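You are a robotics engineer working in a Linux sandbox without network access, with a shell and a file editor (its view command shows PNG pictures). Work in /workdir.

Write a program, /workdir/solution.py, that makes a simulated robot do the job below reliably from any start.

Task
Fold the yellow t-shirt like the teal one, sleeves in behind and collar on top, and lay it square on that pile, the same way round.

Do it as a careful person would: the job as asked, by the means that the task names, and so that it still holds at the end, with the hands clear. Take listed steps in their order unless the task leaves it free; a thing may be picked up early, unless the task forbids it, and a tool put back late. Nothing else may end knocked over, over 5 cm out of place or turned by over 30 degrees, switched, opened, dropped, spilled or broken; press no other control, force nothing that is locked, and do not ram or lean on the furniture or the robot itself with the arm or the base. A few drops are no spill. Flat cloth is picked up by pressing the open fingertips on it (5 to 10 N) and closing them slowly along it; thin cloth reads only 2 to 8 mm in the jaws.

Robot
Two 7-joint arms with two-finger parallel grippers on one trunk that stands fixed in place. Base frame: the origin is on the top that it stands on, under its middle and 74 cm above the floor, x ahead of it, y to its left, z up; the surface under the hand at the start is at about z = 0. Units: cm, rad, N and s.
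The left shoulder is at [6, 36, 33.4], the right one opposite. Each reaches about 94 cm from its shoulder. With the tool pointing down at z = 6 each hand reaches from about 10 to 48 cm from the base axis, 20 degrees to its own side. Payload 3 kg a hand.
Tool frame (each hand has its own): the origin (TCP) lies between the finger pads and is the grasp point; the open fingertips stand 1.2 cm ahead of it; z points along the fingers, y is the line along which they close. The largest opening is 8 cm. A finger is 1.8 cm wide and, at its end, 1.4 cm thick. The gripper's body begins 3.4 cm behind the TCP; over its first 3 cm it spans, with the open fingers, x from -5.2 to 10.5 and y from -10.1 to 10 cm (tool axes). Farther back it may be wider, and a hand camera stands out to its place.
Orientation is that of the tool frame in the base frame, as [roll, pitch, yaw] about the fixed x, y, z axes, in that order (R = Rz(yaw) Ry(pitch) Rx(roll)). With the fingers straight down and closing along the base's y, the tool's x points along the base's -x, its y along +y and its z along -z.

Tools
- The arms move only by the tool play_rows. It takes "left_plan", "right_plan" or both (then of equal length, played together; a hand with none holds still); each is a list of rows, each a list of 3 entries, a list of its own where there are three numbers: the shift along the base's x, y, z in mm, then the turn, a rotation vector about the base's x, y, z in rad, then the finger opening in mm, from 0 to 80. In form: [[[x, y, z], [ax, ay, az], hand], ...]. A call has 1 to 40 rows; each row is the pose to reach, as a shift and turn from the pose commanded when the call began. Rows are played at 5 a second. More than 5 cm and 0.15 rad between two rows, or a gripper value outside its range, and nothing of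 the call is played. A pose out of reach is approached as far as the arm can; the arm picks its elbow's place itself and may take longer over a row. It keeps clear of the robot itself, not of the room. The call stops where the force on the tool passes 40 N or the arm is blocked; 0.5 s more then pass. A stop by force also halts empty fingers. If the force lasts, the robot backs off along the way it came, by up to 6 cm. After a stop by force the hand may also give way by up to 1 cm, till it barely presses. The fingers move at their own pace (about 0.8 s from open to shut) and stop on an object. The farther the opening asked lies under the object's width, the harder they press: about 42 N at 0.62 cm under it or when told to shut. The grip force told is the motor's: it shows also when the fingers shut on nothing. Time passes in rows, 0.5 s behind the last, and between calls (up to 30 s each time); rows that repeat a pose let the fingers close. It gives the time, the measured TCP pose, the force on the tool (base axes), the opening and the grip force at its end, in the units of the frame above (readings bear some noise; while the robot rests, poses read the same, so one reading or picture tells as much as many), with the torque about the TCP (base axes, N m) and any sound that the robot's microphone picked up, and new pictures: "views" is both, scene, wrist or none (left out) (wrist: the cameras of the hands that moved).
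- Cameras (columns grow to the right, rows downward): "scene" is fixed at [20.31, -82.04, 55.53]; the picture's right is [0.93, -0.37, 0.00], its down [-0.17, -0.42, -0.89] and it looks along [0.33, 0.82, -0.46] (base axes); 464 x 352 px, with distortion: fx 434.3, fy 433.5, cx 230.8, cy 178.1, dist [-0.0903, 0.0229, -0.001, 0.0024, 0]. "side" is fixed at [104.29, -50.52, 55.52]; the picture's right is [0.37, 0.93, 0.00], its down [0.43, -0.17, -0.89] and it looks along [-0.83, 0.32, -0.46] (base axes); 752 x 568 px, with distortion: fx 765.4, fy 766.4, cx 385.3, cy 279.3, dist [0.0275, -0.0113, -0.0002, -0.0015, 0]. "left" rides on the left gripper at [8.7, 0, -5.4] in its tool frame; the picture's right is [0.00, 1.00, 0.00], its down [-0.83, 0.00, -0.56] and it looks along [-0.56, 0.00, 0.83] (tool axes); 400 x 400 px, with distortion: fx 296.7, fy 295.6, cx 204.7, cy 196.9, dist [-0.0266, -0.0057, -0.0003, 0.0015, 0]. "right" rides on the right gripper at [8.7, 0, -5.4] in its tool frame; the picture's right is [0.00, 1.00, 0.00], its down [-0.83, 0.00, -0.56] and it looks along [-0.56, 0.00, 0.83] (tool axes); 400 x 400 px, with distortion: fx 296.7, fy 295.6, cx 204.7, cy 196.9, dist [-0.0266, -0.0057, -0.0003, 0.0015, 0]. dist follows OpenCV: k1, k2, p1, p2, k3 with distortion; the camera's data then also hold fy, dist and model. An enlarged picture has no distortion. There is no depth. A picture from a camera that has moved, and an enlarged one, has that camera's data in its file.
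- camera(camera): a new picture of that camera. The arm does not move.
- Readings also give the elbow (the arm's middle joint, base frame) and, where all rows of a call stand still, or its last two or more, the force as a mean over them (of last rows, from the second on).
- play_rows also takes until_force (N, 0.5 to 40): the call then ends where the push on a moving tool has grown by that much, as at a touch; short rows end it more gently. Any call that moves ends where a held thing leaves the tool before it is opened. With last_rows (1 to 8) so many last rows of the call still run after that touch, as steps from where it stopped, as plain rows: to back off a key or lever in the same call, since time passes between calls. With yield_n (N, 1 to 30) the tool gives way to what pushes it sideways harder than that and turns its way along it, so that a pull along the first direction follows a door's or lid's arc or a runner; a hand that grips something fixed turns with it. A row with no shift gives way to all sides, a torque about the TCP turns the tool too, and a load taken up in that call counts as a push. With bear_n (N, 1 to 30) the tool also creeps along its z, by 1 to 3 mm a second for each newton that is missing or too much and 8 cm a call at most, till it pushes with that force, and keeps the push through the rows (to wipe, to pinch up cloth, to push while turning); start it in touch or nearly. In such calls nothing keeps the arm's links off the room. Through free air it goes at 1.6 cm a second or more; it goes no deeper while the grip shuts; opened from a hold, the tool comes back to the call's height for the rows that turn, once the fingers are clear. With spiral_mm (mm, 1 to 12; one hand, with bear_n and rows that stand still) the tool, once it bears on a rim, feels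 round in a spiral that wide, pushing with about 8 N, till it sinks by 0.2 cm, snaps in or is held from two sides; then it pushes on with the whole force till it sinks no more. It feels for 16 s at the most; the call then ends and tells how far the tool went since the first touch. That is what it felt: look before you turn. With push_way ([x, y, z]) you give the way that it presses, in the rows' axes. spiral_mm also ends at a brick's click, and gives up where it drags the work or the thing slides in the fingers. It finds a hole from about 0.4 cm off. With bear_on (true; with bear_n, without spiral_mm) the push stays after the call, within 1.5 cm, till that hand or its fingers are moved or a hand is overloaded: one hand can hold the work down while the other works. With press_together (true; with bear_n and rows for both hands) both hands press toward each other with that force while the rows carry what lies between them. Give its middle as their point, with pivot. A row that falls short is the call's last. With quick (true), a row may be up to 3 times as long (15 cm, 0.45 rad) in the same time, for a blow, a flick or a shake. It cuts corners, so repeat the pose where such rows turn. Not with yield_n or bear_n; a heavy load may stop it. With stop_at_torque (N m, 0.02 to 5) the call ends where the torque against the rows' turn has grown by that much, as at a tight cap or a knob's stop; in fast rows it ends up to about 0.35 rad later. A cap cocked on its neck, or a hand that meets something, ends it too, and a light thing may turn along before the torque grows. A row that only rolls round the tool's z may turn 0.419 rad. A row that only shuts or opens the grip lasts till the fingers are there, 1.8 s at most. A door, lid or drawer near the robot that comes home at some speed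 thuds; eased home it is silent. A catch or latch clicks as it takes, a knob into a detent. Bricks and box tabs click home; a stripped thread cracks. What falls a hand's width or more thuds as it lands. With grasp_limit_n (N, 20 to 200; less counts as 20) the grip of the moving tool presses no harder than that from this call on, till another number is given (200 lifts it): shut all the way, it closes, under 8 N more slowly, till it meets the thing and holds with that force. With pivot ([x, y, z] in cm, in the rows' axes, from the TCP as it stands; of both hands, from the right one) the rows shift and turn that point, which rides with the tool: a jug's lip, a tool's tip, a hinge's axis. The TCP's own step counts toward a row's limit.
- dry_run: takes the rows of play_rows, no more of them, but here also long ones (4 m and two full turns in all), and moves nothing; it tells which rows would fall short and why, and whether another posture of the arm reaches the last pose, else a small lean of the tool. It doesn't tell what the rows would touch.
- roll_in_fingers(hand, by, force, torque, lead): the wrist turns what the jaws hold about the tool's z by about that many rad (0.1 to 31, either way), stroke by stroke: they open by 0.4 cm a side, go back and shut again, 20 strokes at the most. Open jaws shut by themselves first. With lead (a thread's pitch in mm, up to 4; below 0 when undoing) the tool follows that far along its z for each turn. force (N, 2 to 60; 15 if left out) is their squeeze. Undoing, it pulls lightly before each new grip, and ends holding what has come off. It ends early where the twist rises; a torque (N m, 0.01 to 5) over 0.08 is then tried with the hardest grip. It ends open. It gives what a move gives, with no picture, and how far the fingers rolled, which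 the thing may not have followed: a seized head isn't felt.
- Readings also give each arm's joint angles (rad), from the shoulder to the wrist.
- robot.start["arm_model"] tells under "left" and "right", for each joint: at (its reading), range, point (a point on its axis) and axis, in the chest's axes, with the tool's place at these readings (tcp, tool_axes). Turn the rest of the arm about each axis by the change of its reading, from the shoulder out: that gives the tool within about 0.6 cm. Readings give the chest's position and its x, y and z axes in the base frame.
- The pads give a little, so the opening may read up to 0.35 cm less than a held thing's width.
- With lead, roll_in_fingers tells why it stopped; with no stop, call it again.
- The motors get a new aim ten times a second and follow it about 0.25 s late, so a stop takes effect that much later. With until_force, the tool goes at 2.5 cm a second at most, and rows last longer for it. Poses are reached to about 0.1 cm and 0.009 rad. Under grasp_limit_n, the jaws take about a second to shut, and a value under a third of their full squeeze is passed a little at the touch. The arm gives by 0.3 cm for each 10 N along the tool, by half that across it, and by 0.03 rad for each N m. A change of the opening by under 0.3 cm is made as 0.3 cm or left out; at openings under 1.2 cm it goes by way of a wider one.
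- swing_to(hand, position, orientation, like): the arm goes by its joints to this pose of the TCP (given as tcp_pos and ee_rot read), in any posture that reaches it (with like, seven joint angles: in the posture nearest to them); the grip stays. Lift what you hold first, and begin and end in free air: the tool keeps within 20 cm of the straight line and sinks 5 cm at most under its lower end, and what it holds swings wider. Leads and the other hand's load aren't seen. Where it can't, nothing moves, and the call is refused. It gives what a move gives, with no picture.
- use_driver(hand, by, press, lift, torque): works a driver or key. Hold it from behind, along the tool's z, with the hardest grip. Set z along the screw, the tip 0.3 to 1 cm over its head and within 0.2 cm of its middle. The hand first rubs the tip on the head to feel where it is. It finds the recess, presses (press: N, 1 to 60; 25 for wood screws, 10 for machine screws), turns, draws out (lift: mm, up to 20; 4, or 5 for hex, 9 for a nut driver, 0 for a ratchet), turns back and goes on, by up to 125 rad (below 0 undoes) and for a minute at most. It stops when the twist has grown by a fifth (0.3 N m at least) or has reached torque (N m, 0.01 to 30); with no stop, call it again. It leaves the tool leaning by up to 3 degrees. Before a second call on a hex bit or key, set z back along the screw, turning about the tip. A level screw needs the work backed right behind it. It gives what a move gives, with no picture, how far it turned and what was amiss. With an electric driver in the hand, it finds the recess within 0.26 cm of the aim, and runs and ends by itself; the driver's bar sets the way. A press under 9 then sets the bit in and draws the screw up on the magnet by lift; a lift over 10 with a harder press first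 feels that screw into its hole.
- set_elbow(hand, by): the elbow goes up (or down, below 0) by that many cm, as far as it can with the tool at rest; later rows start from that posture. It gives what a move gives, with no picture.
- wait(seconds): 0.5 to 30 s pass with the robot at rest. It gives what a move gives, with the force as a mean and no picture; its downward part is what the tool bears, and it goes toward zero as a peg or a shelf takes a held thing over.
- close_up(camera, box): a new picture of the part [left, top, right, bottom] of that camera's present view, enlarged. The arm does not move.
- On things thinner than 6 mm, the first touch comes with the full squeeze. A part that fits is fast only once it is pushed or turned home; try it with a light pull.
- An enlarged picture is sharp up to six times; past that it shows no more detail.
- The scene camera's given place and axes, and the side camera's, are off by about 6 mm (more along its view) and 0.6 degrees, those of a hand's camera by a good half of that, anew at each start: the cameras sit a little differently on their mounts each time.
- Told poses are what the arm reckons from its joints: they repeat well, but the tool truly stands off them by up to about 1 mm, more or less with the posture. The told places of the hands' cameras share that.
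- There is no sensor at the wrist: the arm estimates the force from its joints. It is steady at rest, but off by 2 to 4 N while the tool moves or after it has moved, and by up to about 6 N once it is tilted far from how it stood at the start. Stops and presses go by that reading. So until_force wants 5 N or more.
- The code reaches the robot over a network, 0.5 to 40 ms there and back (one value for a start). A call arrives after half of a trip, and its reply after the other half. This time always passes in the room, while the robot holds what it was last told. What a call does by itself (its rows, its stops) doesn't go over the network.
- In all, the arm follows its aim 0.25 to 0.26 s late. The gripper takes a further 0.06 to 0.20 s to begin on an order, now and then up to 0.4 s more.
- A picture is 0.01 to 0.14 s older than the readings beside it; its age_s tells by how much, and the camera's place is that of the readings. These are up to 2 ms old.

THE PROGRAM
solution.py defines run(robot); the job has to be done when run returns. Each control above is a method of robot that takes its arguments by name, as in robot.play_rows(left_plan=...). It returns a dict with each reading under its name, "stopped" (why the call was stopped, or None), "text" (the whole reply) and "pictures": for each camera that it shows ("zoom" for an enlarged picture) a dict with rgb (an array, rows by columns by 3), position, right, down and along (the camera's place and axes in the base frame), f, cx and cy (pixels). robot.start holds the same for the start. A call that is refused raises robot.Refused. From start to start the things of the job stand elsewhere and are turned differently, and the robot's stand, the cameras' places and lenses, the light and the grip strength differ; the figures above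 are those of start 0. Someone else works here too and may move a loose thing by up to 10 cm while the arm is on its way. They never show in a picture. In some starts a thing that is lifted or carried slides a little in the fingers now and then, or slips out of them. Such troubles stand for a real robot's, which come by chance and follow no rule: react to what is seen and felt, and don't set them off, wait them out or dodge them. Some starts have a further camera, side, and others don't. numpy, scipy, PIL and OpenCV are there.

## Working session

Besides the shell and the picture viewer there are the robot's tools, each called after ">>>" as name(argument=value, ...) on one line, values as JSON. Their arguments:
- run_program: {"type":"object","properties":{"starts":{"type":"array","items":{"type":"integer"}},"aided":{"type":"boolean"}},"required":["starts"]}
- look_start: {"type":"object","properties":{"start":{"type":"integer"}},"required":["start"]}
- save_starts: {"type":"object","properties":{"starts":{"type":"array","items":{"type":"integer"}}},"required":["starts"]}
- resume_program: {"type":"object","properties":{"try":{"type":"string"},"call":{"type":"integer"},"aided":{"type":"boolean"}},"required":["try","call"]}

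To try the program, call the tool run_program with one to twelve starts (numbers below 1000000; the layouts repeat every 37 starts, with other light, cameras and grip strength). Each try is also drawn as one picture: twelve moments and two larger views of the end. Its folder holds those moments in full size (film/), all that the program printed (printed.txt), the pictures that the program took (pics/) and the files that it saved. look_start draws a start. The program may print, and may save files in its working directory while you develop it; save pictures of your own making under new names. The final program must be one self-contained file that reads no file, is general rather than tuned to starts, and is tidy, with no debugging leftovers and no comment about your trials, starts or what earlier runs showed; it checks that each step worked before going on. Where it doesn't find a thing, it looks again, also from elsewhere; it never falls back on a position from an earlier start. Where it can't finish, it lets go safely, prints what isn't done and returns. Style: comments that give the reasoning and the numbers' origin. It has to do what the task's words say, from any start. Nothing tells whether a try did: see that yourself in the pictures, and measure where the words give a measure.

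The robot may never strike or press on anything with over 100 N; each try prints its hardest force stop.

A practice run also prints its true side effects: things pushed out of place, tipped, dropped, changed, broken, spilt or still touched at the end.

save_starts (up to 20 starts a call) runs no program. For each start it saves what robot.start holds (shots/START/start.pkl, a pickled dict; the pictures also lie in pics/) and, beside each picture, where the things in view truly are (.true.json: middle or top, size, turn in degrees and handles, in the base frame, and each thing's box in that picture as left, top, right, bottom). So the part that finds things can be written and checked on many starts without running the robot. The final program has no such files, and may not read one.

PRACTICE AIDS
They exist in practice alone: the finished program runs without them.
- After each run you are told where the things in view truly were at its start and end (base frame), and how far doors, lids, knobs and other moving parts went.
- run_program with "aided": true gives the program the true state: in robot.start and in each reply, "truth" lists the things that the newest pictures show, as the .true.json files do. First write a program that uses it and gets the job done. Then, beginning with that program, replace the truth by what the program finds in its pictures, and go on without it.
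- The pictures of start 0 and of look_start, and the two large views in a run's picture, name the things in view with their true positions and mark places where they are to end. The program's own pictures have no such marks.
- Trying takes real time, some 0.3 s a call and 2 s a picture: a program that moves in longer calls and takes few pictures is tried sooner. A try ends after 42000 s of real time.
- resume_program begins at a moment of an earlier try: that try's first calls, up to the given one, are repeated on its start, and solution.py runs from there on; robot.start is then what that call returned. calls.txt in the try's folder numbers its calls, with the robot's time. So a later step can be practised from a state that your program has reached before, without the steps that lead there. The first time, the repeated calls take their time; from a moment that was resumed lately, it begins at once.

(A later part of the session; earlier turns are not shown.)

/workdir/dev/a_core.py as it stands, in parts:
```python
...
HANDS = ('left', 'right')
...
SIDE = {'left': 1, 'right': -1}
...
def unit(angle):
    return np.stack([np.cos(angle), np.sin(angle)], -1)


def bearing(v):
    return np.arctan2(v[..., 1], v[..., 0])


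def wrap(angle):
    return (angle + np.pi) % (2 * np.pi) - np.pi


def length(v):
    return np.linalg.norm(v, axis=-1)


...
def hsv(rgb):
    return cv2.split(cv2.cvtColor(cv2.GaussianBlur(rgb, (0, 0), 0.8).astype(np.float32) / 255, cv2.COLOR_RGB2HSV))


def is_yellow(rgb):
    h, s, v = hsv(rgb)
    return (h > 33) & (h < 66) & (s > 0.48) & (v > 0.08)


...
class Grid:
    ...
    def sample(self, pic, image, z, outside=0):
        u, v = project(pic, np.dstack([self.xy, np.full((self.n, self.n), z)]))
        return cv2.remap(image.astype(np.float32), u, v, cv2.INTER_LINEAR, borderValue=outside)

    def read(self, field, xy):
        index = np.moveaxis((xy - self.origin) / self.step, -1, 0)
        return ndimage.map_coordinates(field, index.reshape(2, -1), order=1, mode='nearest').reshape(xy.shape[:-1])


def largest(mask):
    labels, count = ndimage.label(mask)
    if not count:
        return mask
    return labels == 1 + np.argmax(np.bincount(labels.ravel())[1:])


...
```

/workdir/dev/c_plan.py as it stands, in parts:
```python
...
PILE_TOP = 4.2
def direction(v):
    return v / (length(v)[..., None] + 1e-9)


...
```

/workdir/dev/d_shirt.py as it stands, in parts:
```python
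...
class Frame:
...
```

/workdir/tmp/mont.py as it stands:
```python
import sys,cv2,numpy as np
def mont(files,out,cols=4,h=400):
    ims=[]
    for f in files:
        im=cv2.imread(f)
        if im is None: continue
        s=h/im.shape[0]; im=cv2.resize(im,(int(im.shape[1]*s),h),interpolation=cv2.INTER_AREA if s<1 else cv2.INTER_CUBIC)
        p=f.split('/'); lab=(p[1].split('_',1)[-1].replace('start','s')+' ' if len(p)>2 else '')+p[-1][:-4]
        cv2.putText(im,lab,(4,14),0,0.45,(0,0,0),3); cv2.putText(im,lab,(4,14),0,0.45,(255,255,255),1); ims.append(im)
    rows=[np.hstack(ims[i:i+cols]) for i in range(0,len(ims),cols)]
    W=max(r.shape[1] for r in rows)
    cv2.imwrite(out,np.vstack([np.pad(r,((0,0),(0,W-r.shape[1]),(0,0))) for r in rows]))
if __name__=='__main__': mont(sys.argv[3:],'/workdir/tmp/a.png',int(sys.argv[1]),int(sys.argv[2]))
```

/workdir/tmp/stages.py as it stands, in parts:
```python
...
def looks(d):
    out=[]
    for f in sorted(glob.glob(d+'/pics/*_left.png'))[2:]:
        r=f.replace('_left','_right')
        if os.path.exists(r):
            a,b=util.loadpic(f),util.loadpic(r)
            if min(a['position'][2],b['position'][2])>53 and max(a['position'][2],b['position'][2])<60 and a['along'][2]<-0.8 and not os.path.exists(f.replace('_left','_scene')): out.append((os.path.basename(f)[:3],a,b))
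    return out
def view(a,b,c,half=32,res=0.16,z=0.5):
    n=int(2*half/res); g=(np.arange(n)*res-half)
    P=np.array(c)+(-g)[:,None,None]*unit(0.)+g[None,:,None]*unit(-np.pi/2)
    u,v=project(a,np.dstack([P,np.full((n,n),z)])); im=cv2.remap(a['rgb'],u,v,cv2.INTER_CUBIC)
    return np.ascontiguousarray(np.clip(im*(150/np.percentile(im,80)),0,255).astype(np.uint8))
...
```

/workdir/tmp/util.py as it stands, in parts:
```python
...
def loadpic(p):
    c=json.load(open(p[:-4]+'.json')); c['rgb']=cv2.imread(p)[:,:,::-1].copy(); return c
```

```bash
cd /workdir; python3 tmp/mont.py 6 420 runs/008_start4/pics/0{08,10,12}_zoom.png runs/008_start4/pics/01{5,6,7}_left.png runs/008_start0/pics/0{08,10,12}_zoom.png runs/008_start0/pics/01{5,6,7}_left.png runs/008_start9/pics/0{08,10,12}_zoom.png runs/008_start9/pics/01{5,6,7}_left.png; grep -h TRUTH runs/008_start4/log.txt | head -6; grep -h "^m" runs/008_start4/log.txt | cut -c1-120 | head -12
```

```text
 TRUTH [[32.4, -21.1, 0.2], [40.9, -24.4, 0.2], [44.9, -23.8, 0.1], [28.6, -15.6, 0.1]] neck [45.6, -11.0, 0.2] open 0.21 top 7.3
 TRUTH [[44.7, -12.7, 19.2], [45.5, -16.6, 35.9], [43.1, -12.3, 65.9], [46.5, -16.7, 21.8]] neck [42.3, -7.8, 44.4] open 0.09 top 67.9
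 TRUTH [[44.7, -11.7, 19.4], [47.8, -14.4, 36.1], [43.6, -12.8, 66.1], [48.5, -13.7, 21.9]] neck [40.1, -9.1, 44.5] open 0.09 top 68.2
 TRUTH [[44.3, -11.5, 19.4], [48.3, -11.1, 36.1], [44.2, -12.9, 66.2], [48.4, -10.1, 22.0]] neck [39.2, -13.1, 44.6] open 0.09 top 68.4
 TRUTH [[43.5, -11.8, 19.1], [43.6, -8.0, 35.9], [44.7, -11.8, 66.2], [42.7, -7.7, 21.7]] neck [44.7, -17.3, 44.3] open 0.09 top 68.2
 TRUTH [[43.6, -11.9, 19.1], [44.2, -8.1, 35.9], [44.7, -11.8, 66.2], [43.3, -7.7, 21.7]] neck [44.1, -17.5, 44.4] open 0.09 top 68.2
m1 t=2.9 real=10 rows=11 l:[38.1, 24.0, 63.1, 0.0, -0.5, -0.0] F[0.0, -0.5, 0.4] w8.0 r:[38.0, -23.9, 63.0, 0.0, -0.5, -
m2 t=8.4 real=25 rows=19 l:[30.2, 11.2, 52.6, -1.0, 0.3, -0.5] F[0.0, 1.1, -0.8] w8.0 r:[44.2, -23.2, 12.1, 2.4, -0.0, -
m3 t=10.0 real=97 rows=5 r:[44.2, -23.2, 1.6, 2.4, 0.0, -0.0] F[-0.3, -0.6, 0.4] w3.48  
m4 t=12.3 real=227 rows=7 r:[44.2, -23.1, 1.5, 2.4, -0.0, -0.0] F[-0.9, 1.0, 7.1] w0.32 {'bear_n': 7} 
m5 t=17.0 real=359 rows=21 r:[43.8, -12.1, 67.7, 0.3, 0.0, -0.0] F[0.2, 0.1, -3.4] w0.28  
m6 t=18.8 real=397 rows=6 r:[44.1, -11.9, 67.9, 1.1, -0.0, 0.0] F[-0.7, -0.6, -1.9] w0.28  
m7 t=20.6 real=455 rows=6 r:[44.0, -12.0, 68.1, 1.9, -0.0, -0.0] F[-0.4, 0.3, -2.0] w0.28  
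m8 t=24.0 real=550 rows=14 r:[44.0, -12.0, 67.9, 3.6, -0.0, 0.0] F[-0.1, 1.4, -2.0] w0.28  
m9 t=26.3 real=621 rows=7 l:[39.1, -1.4, 26.2, -1.0, 0.5, -0.8] F[-0.6, -0.2, 0.2] w6.0 {'views': 'wrist'} 
m10 t=27.2 real=647 rows=7 l:[40.0, -3.0, 25.6, -1.0, 0.5, -0.8] F[-0.6, 1.1, -1.7] w6.0 ERR6.6 {'views': 'wrist'} 
m11 t=31.9 real=793 rows=20 l:[48.7, 6.4, 46.0, -2.4, -0.0, -0.0] F[-0.8, 0.2, -1.3] w0.0 r:[20.5, -21.9, 46.0, 0.8, -0.
m12 t=34.5 real=879 rows=19 l:[52.4, 2.8, 24.0, -2.4, -0.0, -0.0] F[-0.7, 1.2, -0.5] w0.0 ERR30.2 r:[22.4, -23.7, 26.8, [ WARN:0@0.139] global loadsave.cpp:275 findDecoder imread_('runs/008_start0/pics/010_zoom.png'): can't open/read file: check file path/integrity
[ WARN:0@0.139] global loadsave.cpp:275 findDecoder imread_('runs/008_start0/pics/012_zoom.png'): can't open/read file: check file path/integrity
[ WARN:0@0.176] global loadsave.cpp:275 findDecoder imread_('runs/008_start0/pics/017_left.png'): can't open/read file: check file path/integrity
[ WARN:0@0.177] global loadsave.cpp:275 findDecoder imread_('runs/008_start9/pics/008_zoom.png'): can't open/read file: check file path/integrity
[ WARN:0@0.177] global loadsave.cpp:275 findDecoder imread_('runs/008_start9/pics/010_zoom.png'): can't open/read file: check file path/integrity
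[ WARN:0@0.177] global loadsave.cpp:275 findDecoder imread_('runs/008_start9/pics/012_zoom.png'): can't open/read file: check file path/integrity
[ WARN:0@0.177] global loadsave.cpp:275 findDecoder imread_('runs/008_start9/pics/015_left.png'): can't open/read file: check file path/integrity
```

View /workdir/tmp/a.png

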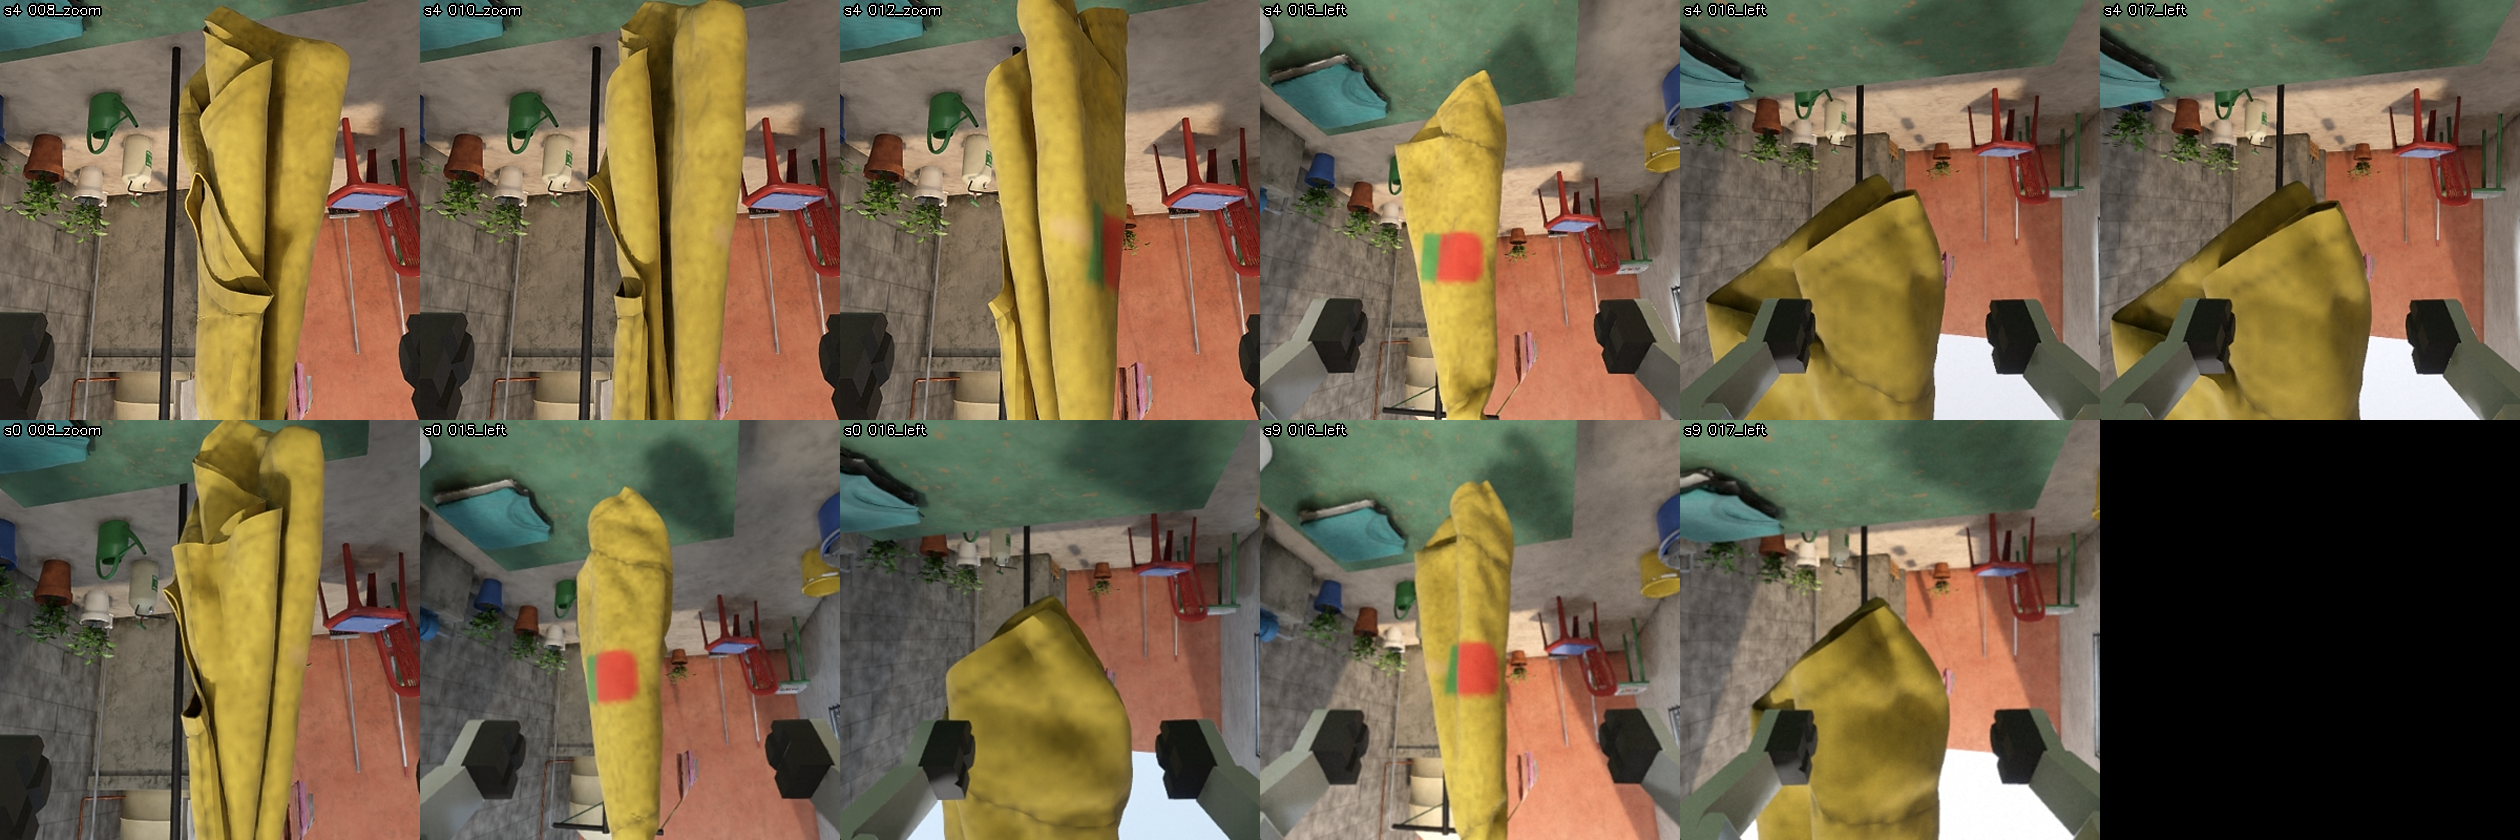

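```bash
cd /workdir
cat > dev/e_see.py <<'E'


def is_print(rgb):
    h, s, v = hsv(rgb)
    return ((h < 16) | (h > 345) | ((h > 85) & (h < 150))) & (s > 0.5) & (v > 0.1)


def is_red(rgb):
    h, s, v = hsv(rgb)
    return ((h < 16) | (h > 345)) & (s > 0.55) & (v > 0.1)


def is_shirt(rgb):
    return is_yellow(rgb) | is_print(rgb)


def unhidden(pic):
    v, u = np.indices(pic['rgb'].shape[:2])
    return ((v - pic['cy']) / pic['f'] < 0.24) | (abs(u - pic['cx']) / pic['f'] < 0.3)


class Shape:
    def __init__(self, pics, centre, test=is_shirt, z=0.5):
        self.grid = grid = Grid(centre, 45, 0.25)
        self.votes = [grid.sample(p, np.where(test(p['rgb']), 1, -1.5 if len(pics) > 1 else -1) * unhidden(p), z) for p in pics]
        blob = largest(ndimage.binary_opening(ndimage.gaussian_filter(sum(self.votes), 1) > 0.05, iterations=2))
        self.mask = ndimage.binary_fill_holes(blob)
        self.points = grid.xy[self.mask]
        self.area = len(self.points) * grid.step ** 2
        self.depth = grid.step * (ndimage.distance_transform_edt(self.mask) - ndimage.distance_transform_edt(~self.mask))
        self.red = grid.xy[self.mask & (sum(grid.sample(p, is_red(p['rgb']), z) for p in pics) > 0.5)]
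        self.outline = np.zeros((0, 2))
        if self.area:
            ring = max(cv2.findContours(self.mask.astype(np.uint8), cv2.RETR_EXTERNAL, cv2.CHAIN_APPROX_NONE)[0], key=len)
            ring = ndimage.gaussian_filter1d(grid.origin + grid.step * ring[:, 0, ::-1], 1.0, axis=0, mode='wrap')
            walked = np.r_[0, np.cumsum(length(np.diff(ring, axis=0)))]
            self.outline = np.stack([np.interp(np.arange(0, walked[-1], 0.25), walked, c) for c in ring.T], -1)

    def inside(self, xy):
        return self.grid.read(self.depth, np.asarray(xy, float))

    def lobes(self):
        core = self.depth > min(4.5, 0.8 * self.depth.max())
        beyond, nearest = ndimage.distance_transform_edt(~core, return_indices=True)
        beyond = beyond * self.grid.step * (self.depth > 1.1)
        found = []
        for _ in range(6):
            index = np.unravel_index(beyond.argmax(), beyond.shape)
            spot = self.grid.xy[index]
            found.append((beyond[index], spot, bearing(self.grid.xy[tuple(nearest[:, index[0], index[1]])] - spot)))
            beyond[length(self.grid.xy - spot) < 6] = 0
        return found

    def corners(self):
        ring, found = self.outline, []
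        arm = np.arange(6, 45)
        for i in range(len(ring)):
            lines = []
            for part in (ring[(i + arm) % len(ring)], ring[(i - arm) % len(ring)]):
                middle = part.mean(0)
                spread, axes = np.linalg.eigh(np.cov((part - middle).T))
                lines.append((middle, axes[:, 1] * np.sign(axes[:, 1] @ (middle - ring[i])), np.sqrt(abs(spread[0]))))
            (p, u, rough_u), (q, v, rough_v) = lines
            angle = np.arccos(np.clip(u @ v, -1, 1))
            if not 0.95 < angle < 2.0 or self.inside(ring[i] + 3 * (u + v)) < 1:
                continue
            apex = p + u * np.linalg.solve(np.c_[u, -v], q - p)[0]
            flaw = rough_u + rough_v + 0.3 * length(apex - ring[i]) + 0.6 * abs(angle - 1.5)
            found.append((flaw, apex, direction(u + v)))
        found.sort(key=lambda c: c[0])
        best = []
        for corner in found:
            if all(length(corner[1] - other[1]) > 6 for other in best):
                best.append(corner)
        return best


PILE_OUTLINE = np.array([(0, 10.2), (3, 10.5), (5.4, 11.45), (8.9, 9.7), (9.3, -3), (8.7, -10.9), (0, -11.45)])


def mirrored(half):
    return np.vstack([half, half[::-1] * [-1, 1]])


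def along_edges(polygon, step=0.5):
    walked = np.r_[0, np.cumsum(length(np.diff(polygon, axis=0)))]
    return np.stack([np.interp(np.arange(0, walked[-1], step), walked, c) for c in polygon.T], -1)


def fit(shape, points, frame, slack=0.6):
    def misses(p):
        return shape.inside(Frame(p[:2], p[2] / 20, frame.sign)(points))
    found = optimize.least_squares(misses, [*frame.origin, 20 * frame.angle], loss='cauchy', f_scale=slack, max_nfev=40)
    return Frame(found.x[:2], found.x[2] / 20, frame.sign), found.fun


def find_pile(pics, near):
    shape = Shape(pics, near, is_teal, PILE_TOP - 0.4)
    if shape.area < 200:
        return None
    middle, _, degrees = cv2.minAreaRect(shape.outline.astype(np.float32))
    fits = [fit(shape, along_edges(mirrored(PILE_OUTLINE)), Frame(middle, np.radians(degrees + 90 * k), 1)) for k in range(4)]
    fits = sorted(((np.minimum(miss ** 2, 2).mean(), k, frame) for k, (frame, miss) in enumerate(fits)))
    return fits[0][2], fits[0][0], fits[1][0]
E
cat > tmp/t14.py <<'E'
import sys,glob,os,pickle,time
exec(''.join(open(f'dev/{n}.py').read() for n in ('a_core','b_arms','c_plan','d_shirt','e_see')))
sys.path.insert(0,'tmp'); import util
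L=pickle.load(open('tmp/layouts.pkl','rb')); acc=[]
for d in sorted(glob.glob('runs/006_*')+glob.glob('runs/010_*')):
    s=int(d.split('start')[1]); l=L[s]; h='left' if l['pile'][1]>0 else 'right'
    p=util.loadpic(d+f'/pics/001_{h}.png'); t=time.time(); r=find_pile([p],(35,24*SIDE[h]))
    print(s,r and (np.round(r[0].origin-l['pile'],1),round(np.degrees(wrap(r[0].angle-l['collar'])),1),round(r[1],2),round(r[2],2)),round(time.time()-t,1))
    sh=Shape([p],l['pile'],is_teal,3.8); g=np.stack(np.meshgrid(np.arange(-14,14,.05),np.arange(14,-14,-.05)),-1); acc.append(sh.inside(r[0](g)))
m=np.mean(acc,0); im=np.dstack([(m>0)*200]*3).astype(np.uint8); cv2.polylines(im,[np.int32((mirrored(PILE_OUTLINE)*[1,-1]+14)*20)],True,(0,0,255),1); cv2.imwrite('tmp/a.png',im)
E
python3 tmp/t14.py
```

```text
1 (array([-0.1,  0.4]), np.float64(0.7), np.float64(0.4), np.float64(0.47)) 0.3
10 (array([-0.3,  0.5]), np.float64(3.2), np.float64(0.72), np.float64(0.76)) 0.3
13 (array([0.2, 0.2]), np.float64(2.4), np.float64(0.32), np.float64(0.37)) 0.3
2 (array([-0. ,  0.4]), np.float64(1.1), np.float64(0.41), np.float64(0.45)) 0.2
21 (array([-0.1,  0.3]), np.float64(2.3), np.float64(0.59), np.float64(0.61)) 0.2
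3 (array([0.6, 0.1]), np.float64(0.1), np.float64(0.36), np.float64(0.42)) 0.2
31 (array([-0.1, -0.3]), np.float64(0.8), np.float64(0.29), np.float64(0.36)) 0.2
4 (array([-0.4, -0.5]), np.float64(1.2), np.float64(0.23), np.float64(0.3)) 0.2
5 (array([0. , 0.1]), np.float64(2.3), np.float64(0.68), np.float64(0.7)) 0.2
6 (array([-0.3, -0.2]), np.float64(1.6), np.float64(0.44), np.float64(0.49)) 0.2
8 (array([ 0.1, -0.4]), np.float64(1.4), np.float64(0.31), np.float64(0.37)) 0.2
9 (array([-0.3, -0.3]), np.float64(1.6), np.float64(0.51), np.float64(0.54)) 0.2
0 (array([-0.3,  0. ]), np.float64(0.8), np.float64(0.19), np.float64(0.26)) 0.2
11 (array([ 0. , -0.1]), np.float64(1.7), np.float64(0.25), np.float64(0.31)) 0.1
12 (array([0.2, 0.2]), np.float64(1.3), np.float64(0.35), np.float64(0.4)) 0.2
14 (array([0.5, 0.5]), np.float64(-0.0), np.float64(0.51), np.float64(0.54)) 0.2
17 (array([-0.6,  0.4]), np.float64(1.0), np.float64(0.27), np.float64(0.34)) 0.2
21 (array([0., 0.]), np.float64(0.1), np.float64(0.6), np.float64(0.62)) 0.1
26 (array([-0. , -0.5]), np.float64(0.9), np.float64(0.49), np.float64(0.55)) 0.1
3 (array([0.7, 0.2]), np.float64(0.8), np.float64(0.37), np.float64(0.44)) 0.1
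31 (array([-0. , -0.4]), np.float64(0.6), np.float64(0.28), np.float64(0.34)) 0.1
4 (array([-0.5, -0.7]), np.float64(1.7), np.float64(0.24), np.float64(0.3)) 0.1
7 (array([ 0.4, -0.1]), np.float64(1.0), np.float64(0.39), np.float64(0.44)) 0.2
9 (array([-0.4, -0.3]), np.float64(1.4), np.float64(0.48), np.float64(0.55)) 0.2
```

View /workdir/tmp/a.png

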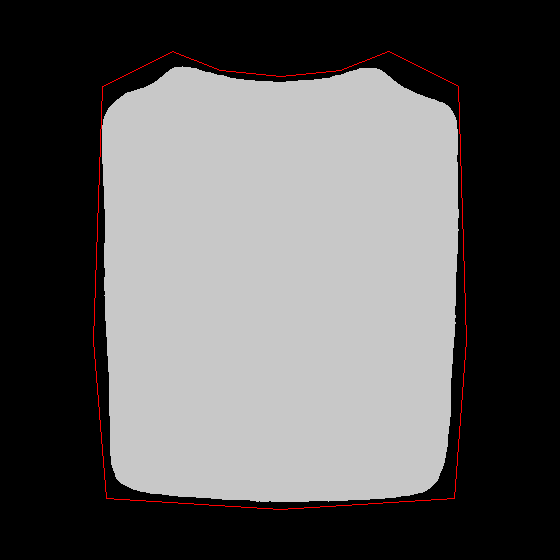

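```bash
cd /workdir; python3 - <<'E'
import json,glob,numpy as np
for s in range(37):
    t={}
    for f in glob.glob(f'shots/{s}/pics/*.true.json'):
        for x in json.load(open(f))['things']: t[x['name']]=x
    te=t.get('folded teal t-shirt'); y=t.get('yellow t-shirt'); c=np.array(y['own_corners'])[:,:2]
    print(s,te and te['size'],te and te['foot_top_z'],[k for k in t if 'teal' not in k and 'yellow' not in k],np.linalg.norm(c[2]-c[3]).round(1),np.linalg.norm(c[2]-y['neck'][:2]).round(1),y['top_z'])
E
```

```text
0 [18.9, 22.9, 2.1] [2.1, 4.2] ['folded white t-shirt'] 18.3 12.8 7.3
1 [18.9, 22.9, 2.1] [2.1, 4.2] ['folded white t-shirt'] 18.3 12.9 7.3
2 [18.9, 22.9, 2.1] [2.1, 4.2] ['folded white t-shirt'] 18.2 12.9 7.3
3 [18.9, 22.9, 2.1] [2.1, 4.2] ['folded white t-shirt'] 18.4 12.9 7.3
4 [18.9, 22.9, 2.1] [2.1, 4.2] ['folded white t-shirt'] 18.2 12.8 7.3
5 [18.9, 22.9, 2.1] [2.1, 4.2] ['folded white t-shirt'] 18.3 12.8 7.3
6 [18.9, 22.9, 2.1] [2.1, 4.2] ['folded white t-shirt'] 18.4 12.9 7.3
7 [18.9, 22.9, 2.1] [2.1, 4.2] ['folded white t-shirt'] 18.3 12.9 7.3
8 [18.9, 22.9, 2.1] [2.1, 4.2] ['folded white t-shirt'] 18.3 12.9 7.3
9 [18.9, 22.9, 2.1] [2.1, 4.2] ['folded white t-shirt'] 18.3 12.8 7.3
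10 [18.9, 22.9, 2.1] [2.1, 4.2] ['folded white t-shirt'] 18.3 12.8 7.3
11 [18.9, 22.9, 2.1] [2.1, 4.2] ['folded white t-shirt'] 18.4 12.8 7.3
12 [18.9, 22.9, 2.1] [2.1, 4.2] ['folded white t-shirt'] 18.3 12.8 7.3
13 [18.9, 22.9, 2.1] [2.1, 4.2] ['folded white t-shirt'] 18.3 12.8 7.3
14 [18.9, 22.9, 2.1] [2.1, 4.2] ['folded white t-shirt'] 18.3 12.8 7.3
15 [18.9, 22.9, 2.1] [2.1, 4.2] ['folded white t-shirt'] 18.3 12.8 7.3
16 [18.9, 22.9, 2.1] [2.1, 4.2] ['folded white t-shirt'] 18.4 12.8 7.3
17 [18.9, 22.9, 2.1] [2.1, 4.2] ['folded white t-shirt'] 18.3 12.9 7.3
18 [18.9, 22.9, 2.1] [2.1, 4.2] ['folded white t-shirt'] 18.3 12.9 7.3
19 [18.9, 22.9, 2.1] [2.1, 4.2] ['folded white t-shirt'] 18.3 12.9 7.3
20 [18.9, 22.9, 2.1] [2.1, 4.2] ['folded white t-shirt'] 18.4 12.9 7.3
21 [18.9, 22.9, 2.1] [2.1, 4.2] ['folded white t-shirt'] 18.3 12.8 7.3
22 [18.9, 22.9, 2.1] [2.1, 4.2] ['folded white t-shirt'] 18.3 12.8 7.3
23 [18.9, 22.9, 2.1] [2.1, 4.2] ['folded white t-shirt'] 18.3 12.9 7.3
24 [18.9, 22.9, 2.1] [2.1, 4.2] ['folded white t-shirt'] 18.4 12.9 7.3
25 [18.9, 22.9, 2.1] [2.1, 4.2] ['folded white t-shirt'] 18.3 12.8 7.3
26 [18.9, 22.9, 2.1] [2.1, 4.2] ['folded white t-shirt'] 18.3 12.9 7.3
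27 [18.9, 22.9, 2.1] [2.1, 4.2] ['folded white t-shirt'] 18.3 12.9 7.3
28 [18.9, 22.9, 2.1] [2.1, 4.2] ['folded white t-shirt'] 18.3 12.9 7.3
29 [18.9, 22.9, 2.1] [2.1, 4.2] ['folded white t-shirt'] 18.3 12.8 7.3
30 [18.9, 22.9, 2.1] [2.1, 4.2] ['folded white t-shirt'] 18.4 12.9 7.3
31 [18.9, 22.9, 2.1] [2.1, 4.2] ['folded white t-shirt'] 18.4 12.9 7.3
32 [18.9, 22.9, 2.1] [2.1, 4.2] ['folded white t-shirt'] 18.4 12.9 7.3
33 [18.9, 22.9, 2.1] [2.1, 4.2] ['folded white t-shirt'] 18.3 12.8 7.3
34 [18.9, 22.9, 2.1] [2.1, 4.2] ['folded white t-shirt'] 18.4 12.8 7.3
35 [18.9, 22.9, 2.1] [2.1, 4.2] ['folded white t-shirt'] 18.3 12.8 7.3
36 [18.9, 22.9, 2.1] [2.1, 4.2] ['folded white t-shirt'] 18.4 12.9 7.3
```

```bash
cd /workdir; python3 - <<'E'
s=open('dev/e_see.py').read()
s=s.replace("PILE_OUTLINE = np.array([(0, 10.2), (3, 10.5), (5.4, 11.45), (8.9, 9.7), (9.3, -3), (8.7, -10.9), (0, -11.45)])",
"PILE_OUTLINE = np.array([(0, 10.3), (3, 10.5), (5, 11.1), (6.6, 9.9), (8.7, 9.1), (9.2, 8), (9, -2), (8.7, -9), (7.7, -10.7), (0, -11.4)])")
s=s.replace("""    def misses(p):
        return shape.inside(Frame(p[:2], p[2] / 20, frame.sign)(points))
""","""    def misses(p):
        depth = shape.inside(Frame(p[:2], p[2] / 20, frame.sign)(points))
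        return depth - np.clip(np.median(depth), -0.7, 0.7)
""")
open('dev/e_see.py','w').write(s)
E
python3 tmp/t14.py | sed 's/np.float64//g'
cat > tmp/t15.py <<'E'
import sys,glob,os,pickle,time
exec(''.join(open(f'dev/{n}.py').read() for n in ('a_core','b_arms','c_plan','d_shirt','e_see')))
sys.path.insert(0,'tmp'); import util,stages
ims=[]
for d in ['runs/010_start4','runs/010_start11','runs/010_start0','runs/010_start26']:
    for n,a,b in stages.looks(d)[:2]:
        sh=Shape([a,b],(35,-5)); c=(sh.points.max(0)+sh.points.min(0))/2; im=stages.view(a,b,c); px=lambda p:np.int32((np.array([c[1],c[0]])-np.atleast_2d(p)[:,::-1])/0.16+200)
        cv2.polylines(im,[px(sh.outline)],True,(255,0,255),1); t=time.time()
        for f,ap,u in sh.corners():
            cv2.circle(im,tuple(px(ap)[0]),3,(255,0,0),-1); cv2.putText(im,f'{f:.2f}',tuple(px(ap+4*u)[0]),0,0.5,(0,0,255),2)
        print(d,n,round(time.time()-t,2),round(sh.area),len(sh.red)/16); ims.append(im)
for s in (0,4,21,9):
    d=f'runs/010_start{s}'; P=[util.loadpic(d+f'/pics/001_{h}.png') for h in HANDS]; sh=Shape(P,(35,-5)); c=sh.points.mean(0); im=stages.view(P[s!=21],None,c,16,0.08); px=lambda p:np.int32((np.array([c[1],c[0]])-np.atleast_2d(p)[:,::-1])/0.08+200)
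    cv2.polylines(im,[px(sh.outline)],True,(255,0,255),1)
    for f,p,a in sh.lobes():
        cv2.circle(im,tuple(px(p)[0]),3,(255,0,0),-1); cv2.putText(im,f'{f:.1f}',tuple(px(p+2*unit(a))[0]),0,0.5,(0,0,255),2)
    ims.append(im)
cv2.imwrite('tmp/a.png',np.vstack([np.hstack(ims[i:i+4]) for i in range(0,len(ims),4)])[:,:,::-1])
E
python3 tmp/t15.py
```

```text
1 (array([-0. ,  0.4]), (1.1), (0.01), (0.16)) 0.3
10 (array([-0.3,  0.1]), (1.5), (0.01), (0.12)) 0.2
13 (array([0.2, 0.1]), (2.3), (0.04), (0.18)) 0.3
2 (array([0.1, 0.3]), (1.0), (0.01), (0.17)) 0.3
21 (array([0.2, 0.3]), (1.4), (0.01), (0.13)) 0.3
3 (array([0.5, 0.1]), (0.4), (0.02), (0.13)) 0.3
31 (array([-0. , -0.4]), (0.8), (0.02), (0.16)) 0.2
4 (array([-0.5, -0.5]), (1.0), (0.03), (0.17)) 0.3
5 (array([-0.1, -0.1]), (0.4), (0.01), (0.11)) 0.2
6 (array([-0.3, -0.3]), (1.0), (0.02), (0.14)) 0.3
8 (array([ 0. , -0.4]), (1.1), (0.02), (0.17)) 0.2
9 (array([-0.4, -0.3]), (0.7), (0.01), (0.14)) 0.3
0 (array([-0.4, -0. ]), (1.0), (0.04), (0.15)) 0.3
11 (array([ 0. , -0.2]), (1.3), (0.03), (0.16)) 0.2
12 (array([0.2, 0.1]), (0.9), (0.02), (0.19)) 0.3
14 (array([0.4, 0.4]), (0.8), (0.01), (0.14)) 0.2
17 (array([-0.6,  0.4]), (0.5), (0.03), (0.17)) 0.3
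21 (array([0.1, 0.3]), (1.4), (0.01), (0.15)) 0.2
26 (array([-0.1, -0.5]), (0.3), (0.01), (0.12)) 0.2
3 (array([0.6, 0.2]), (0.3), (0.01), (0.14)) 0.2
31 (array([-0. , -0.4]), (0.6), (0.01), (0.16)) 0.2
4 (array([-0.5, -0.7]), (1.1), (0.03), (0.16)) 0.2
7 (array([ 0.3, -0.1]), (0.5), (0.01), (0.14)) 0.2
9 (array([-0.5, -0.3]), (0.6), (0.02), (0.13)) 0.2
runs/010_start4 023 0.18 1009 21.625
runs/010_start4 034 0.13 759 0.0
runs/010_start11 022 0.11 1010 22.8125
runs/010_start11 033 0.12 762 0.0
runs/010_start0 022 0.13 675 7.375
runs/010_start0 032 0.13 685 6.625
runs/010_start26 022 0.13 600 0.0
runs/010_start26 035 0.11 441 19.625
```

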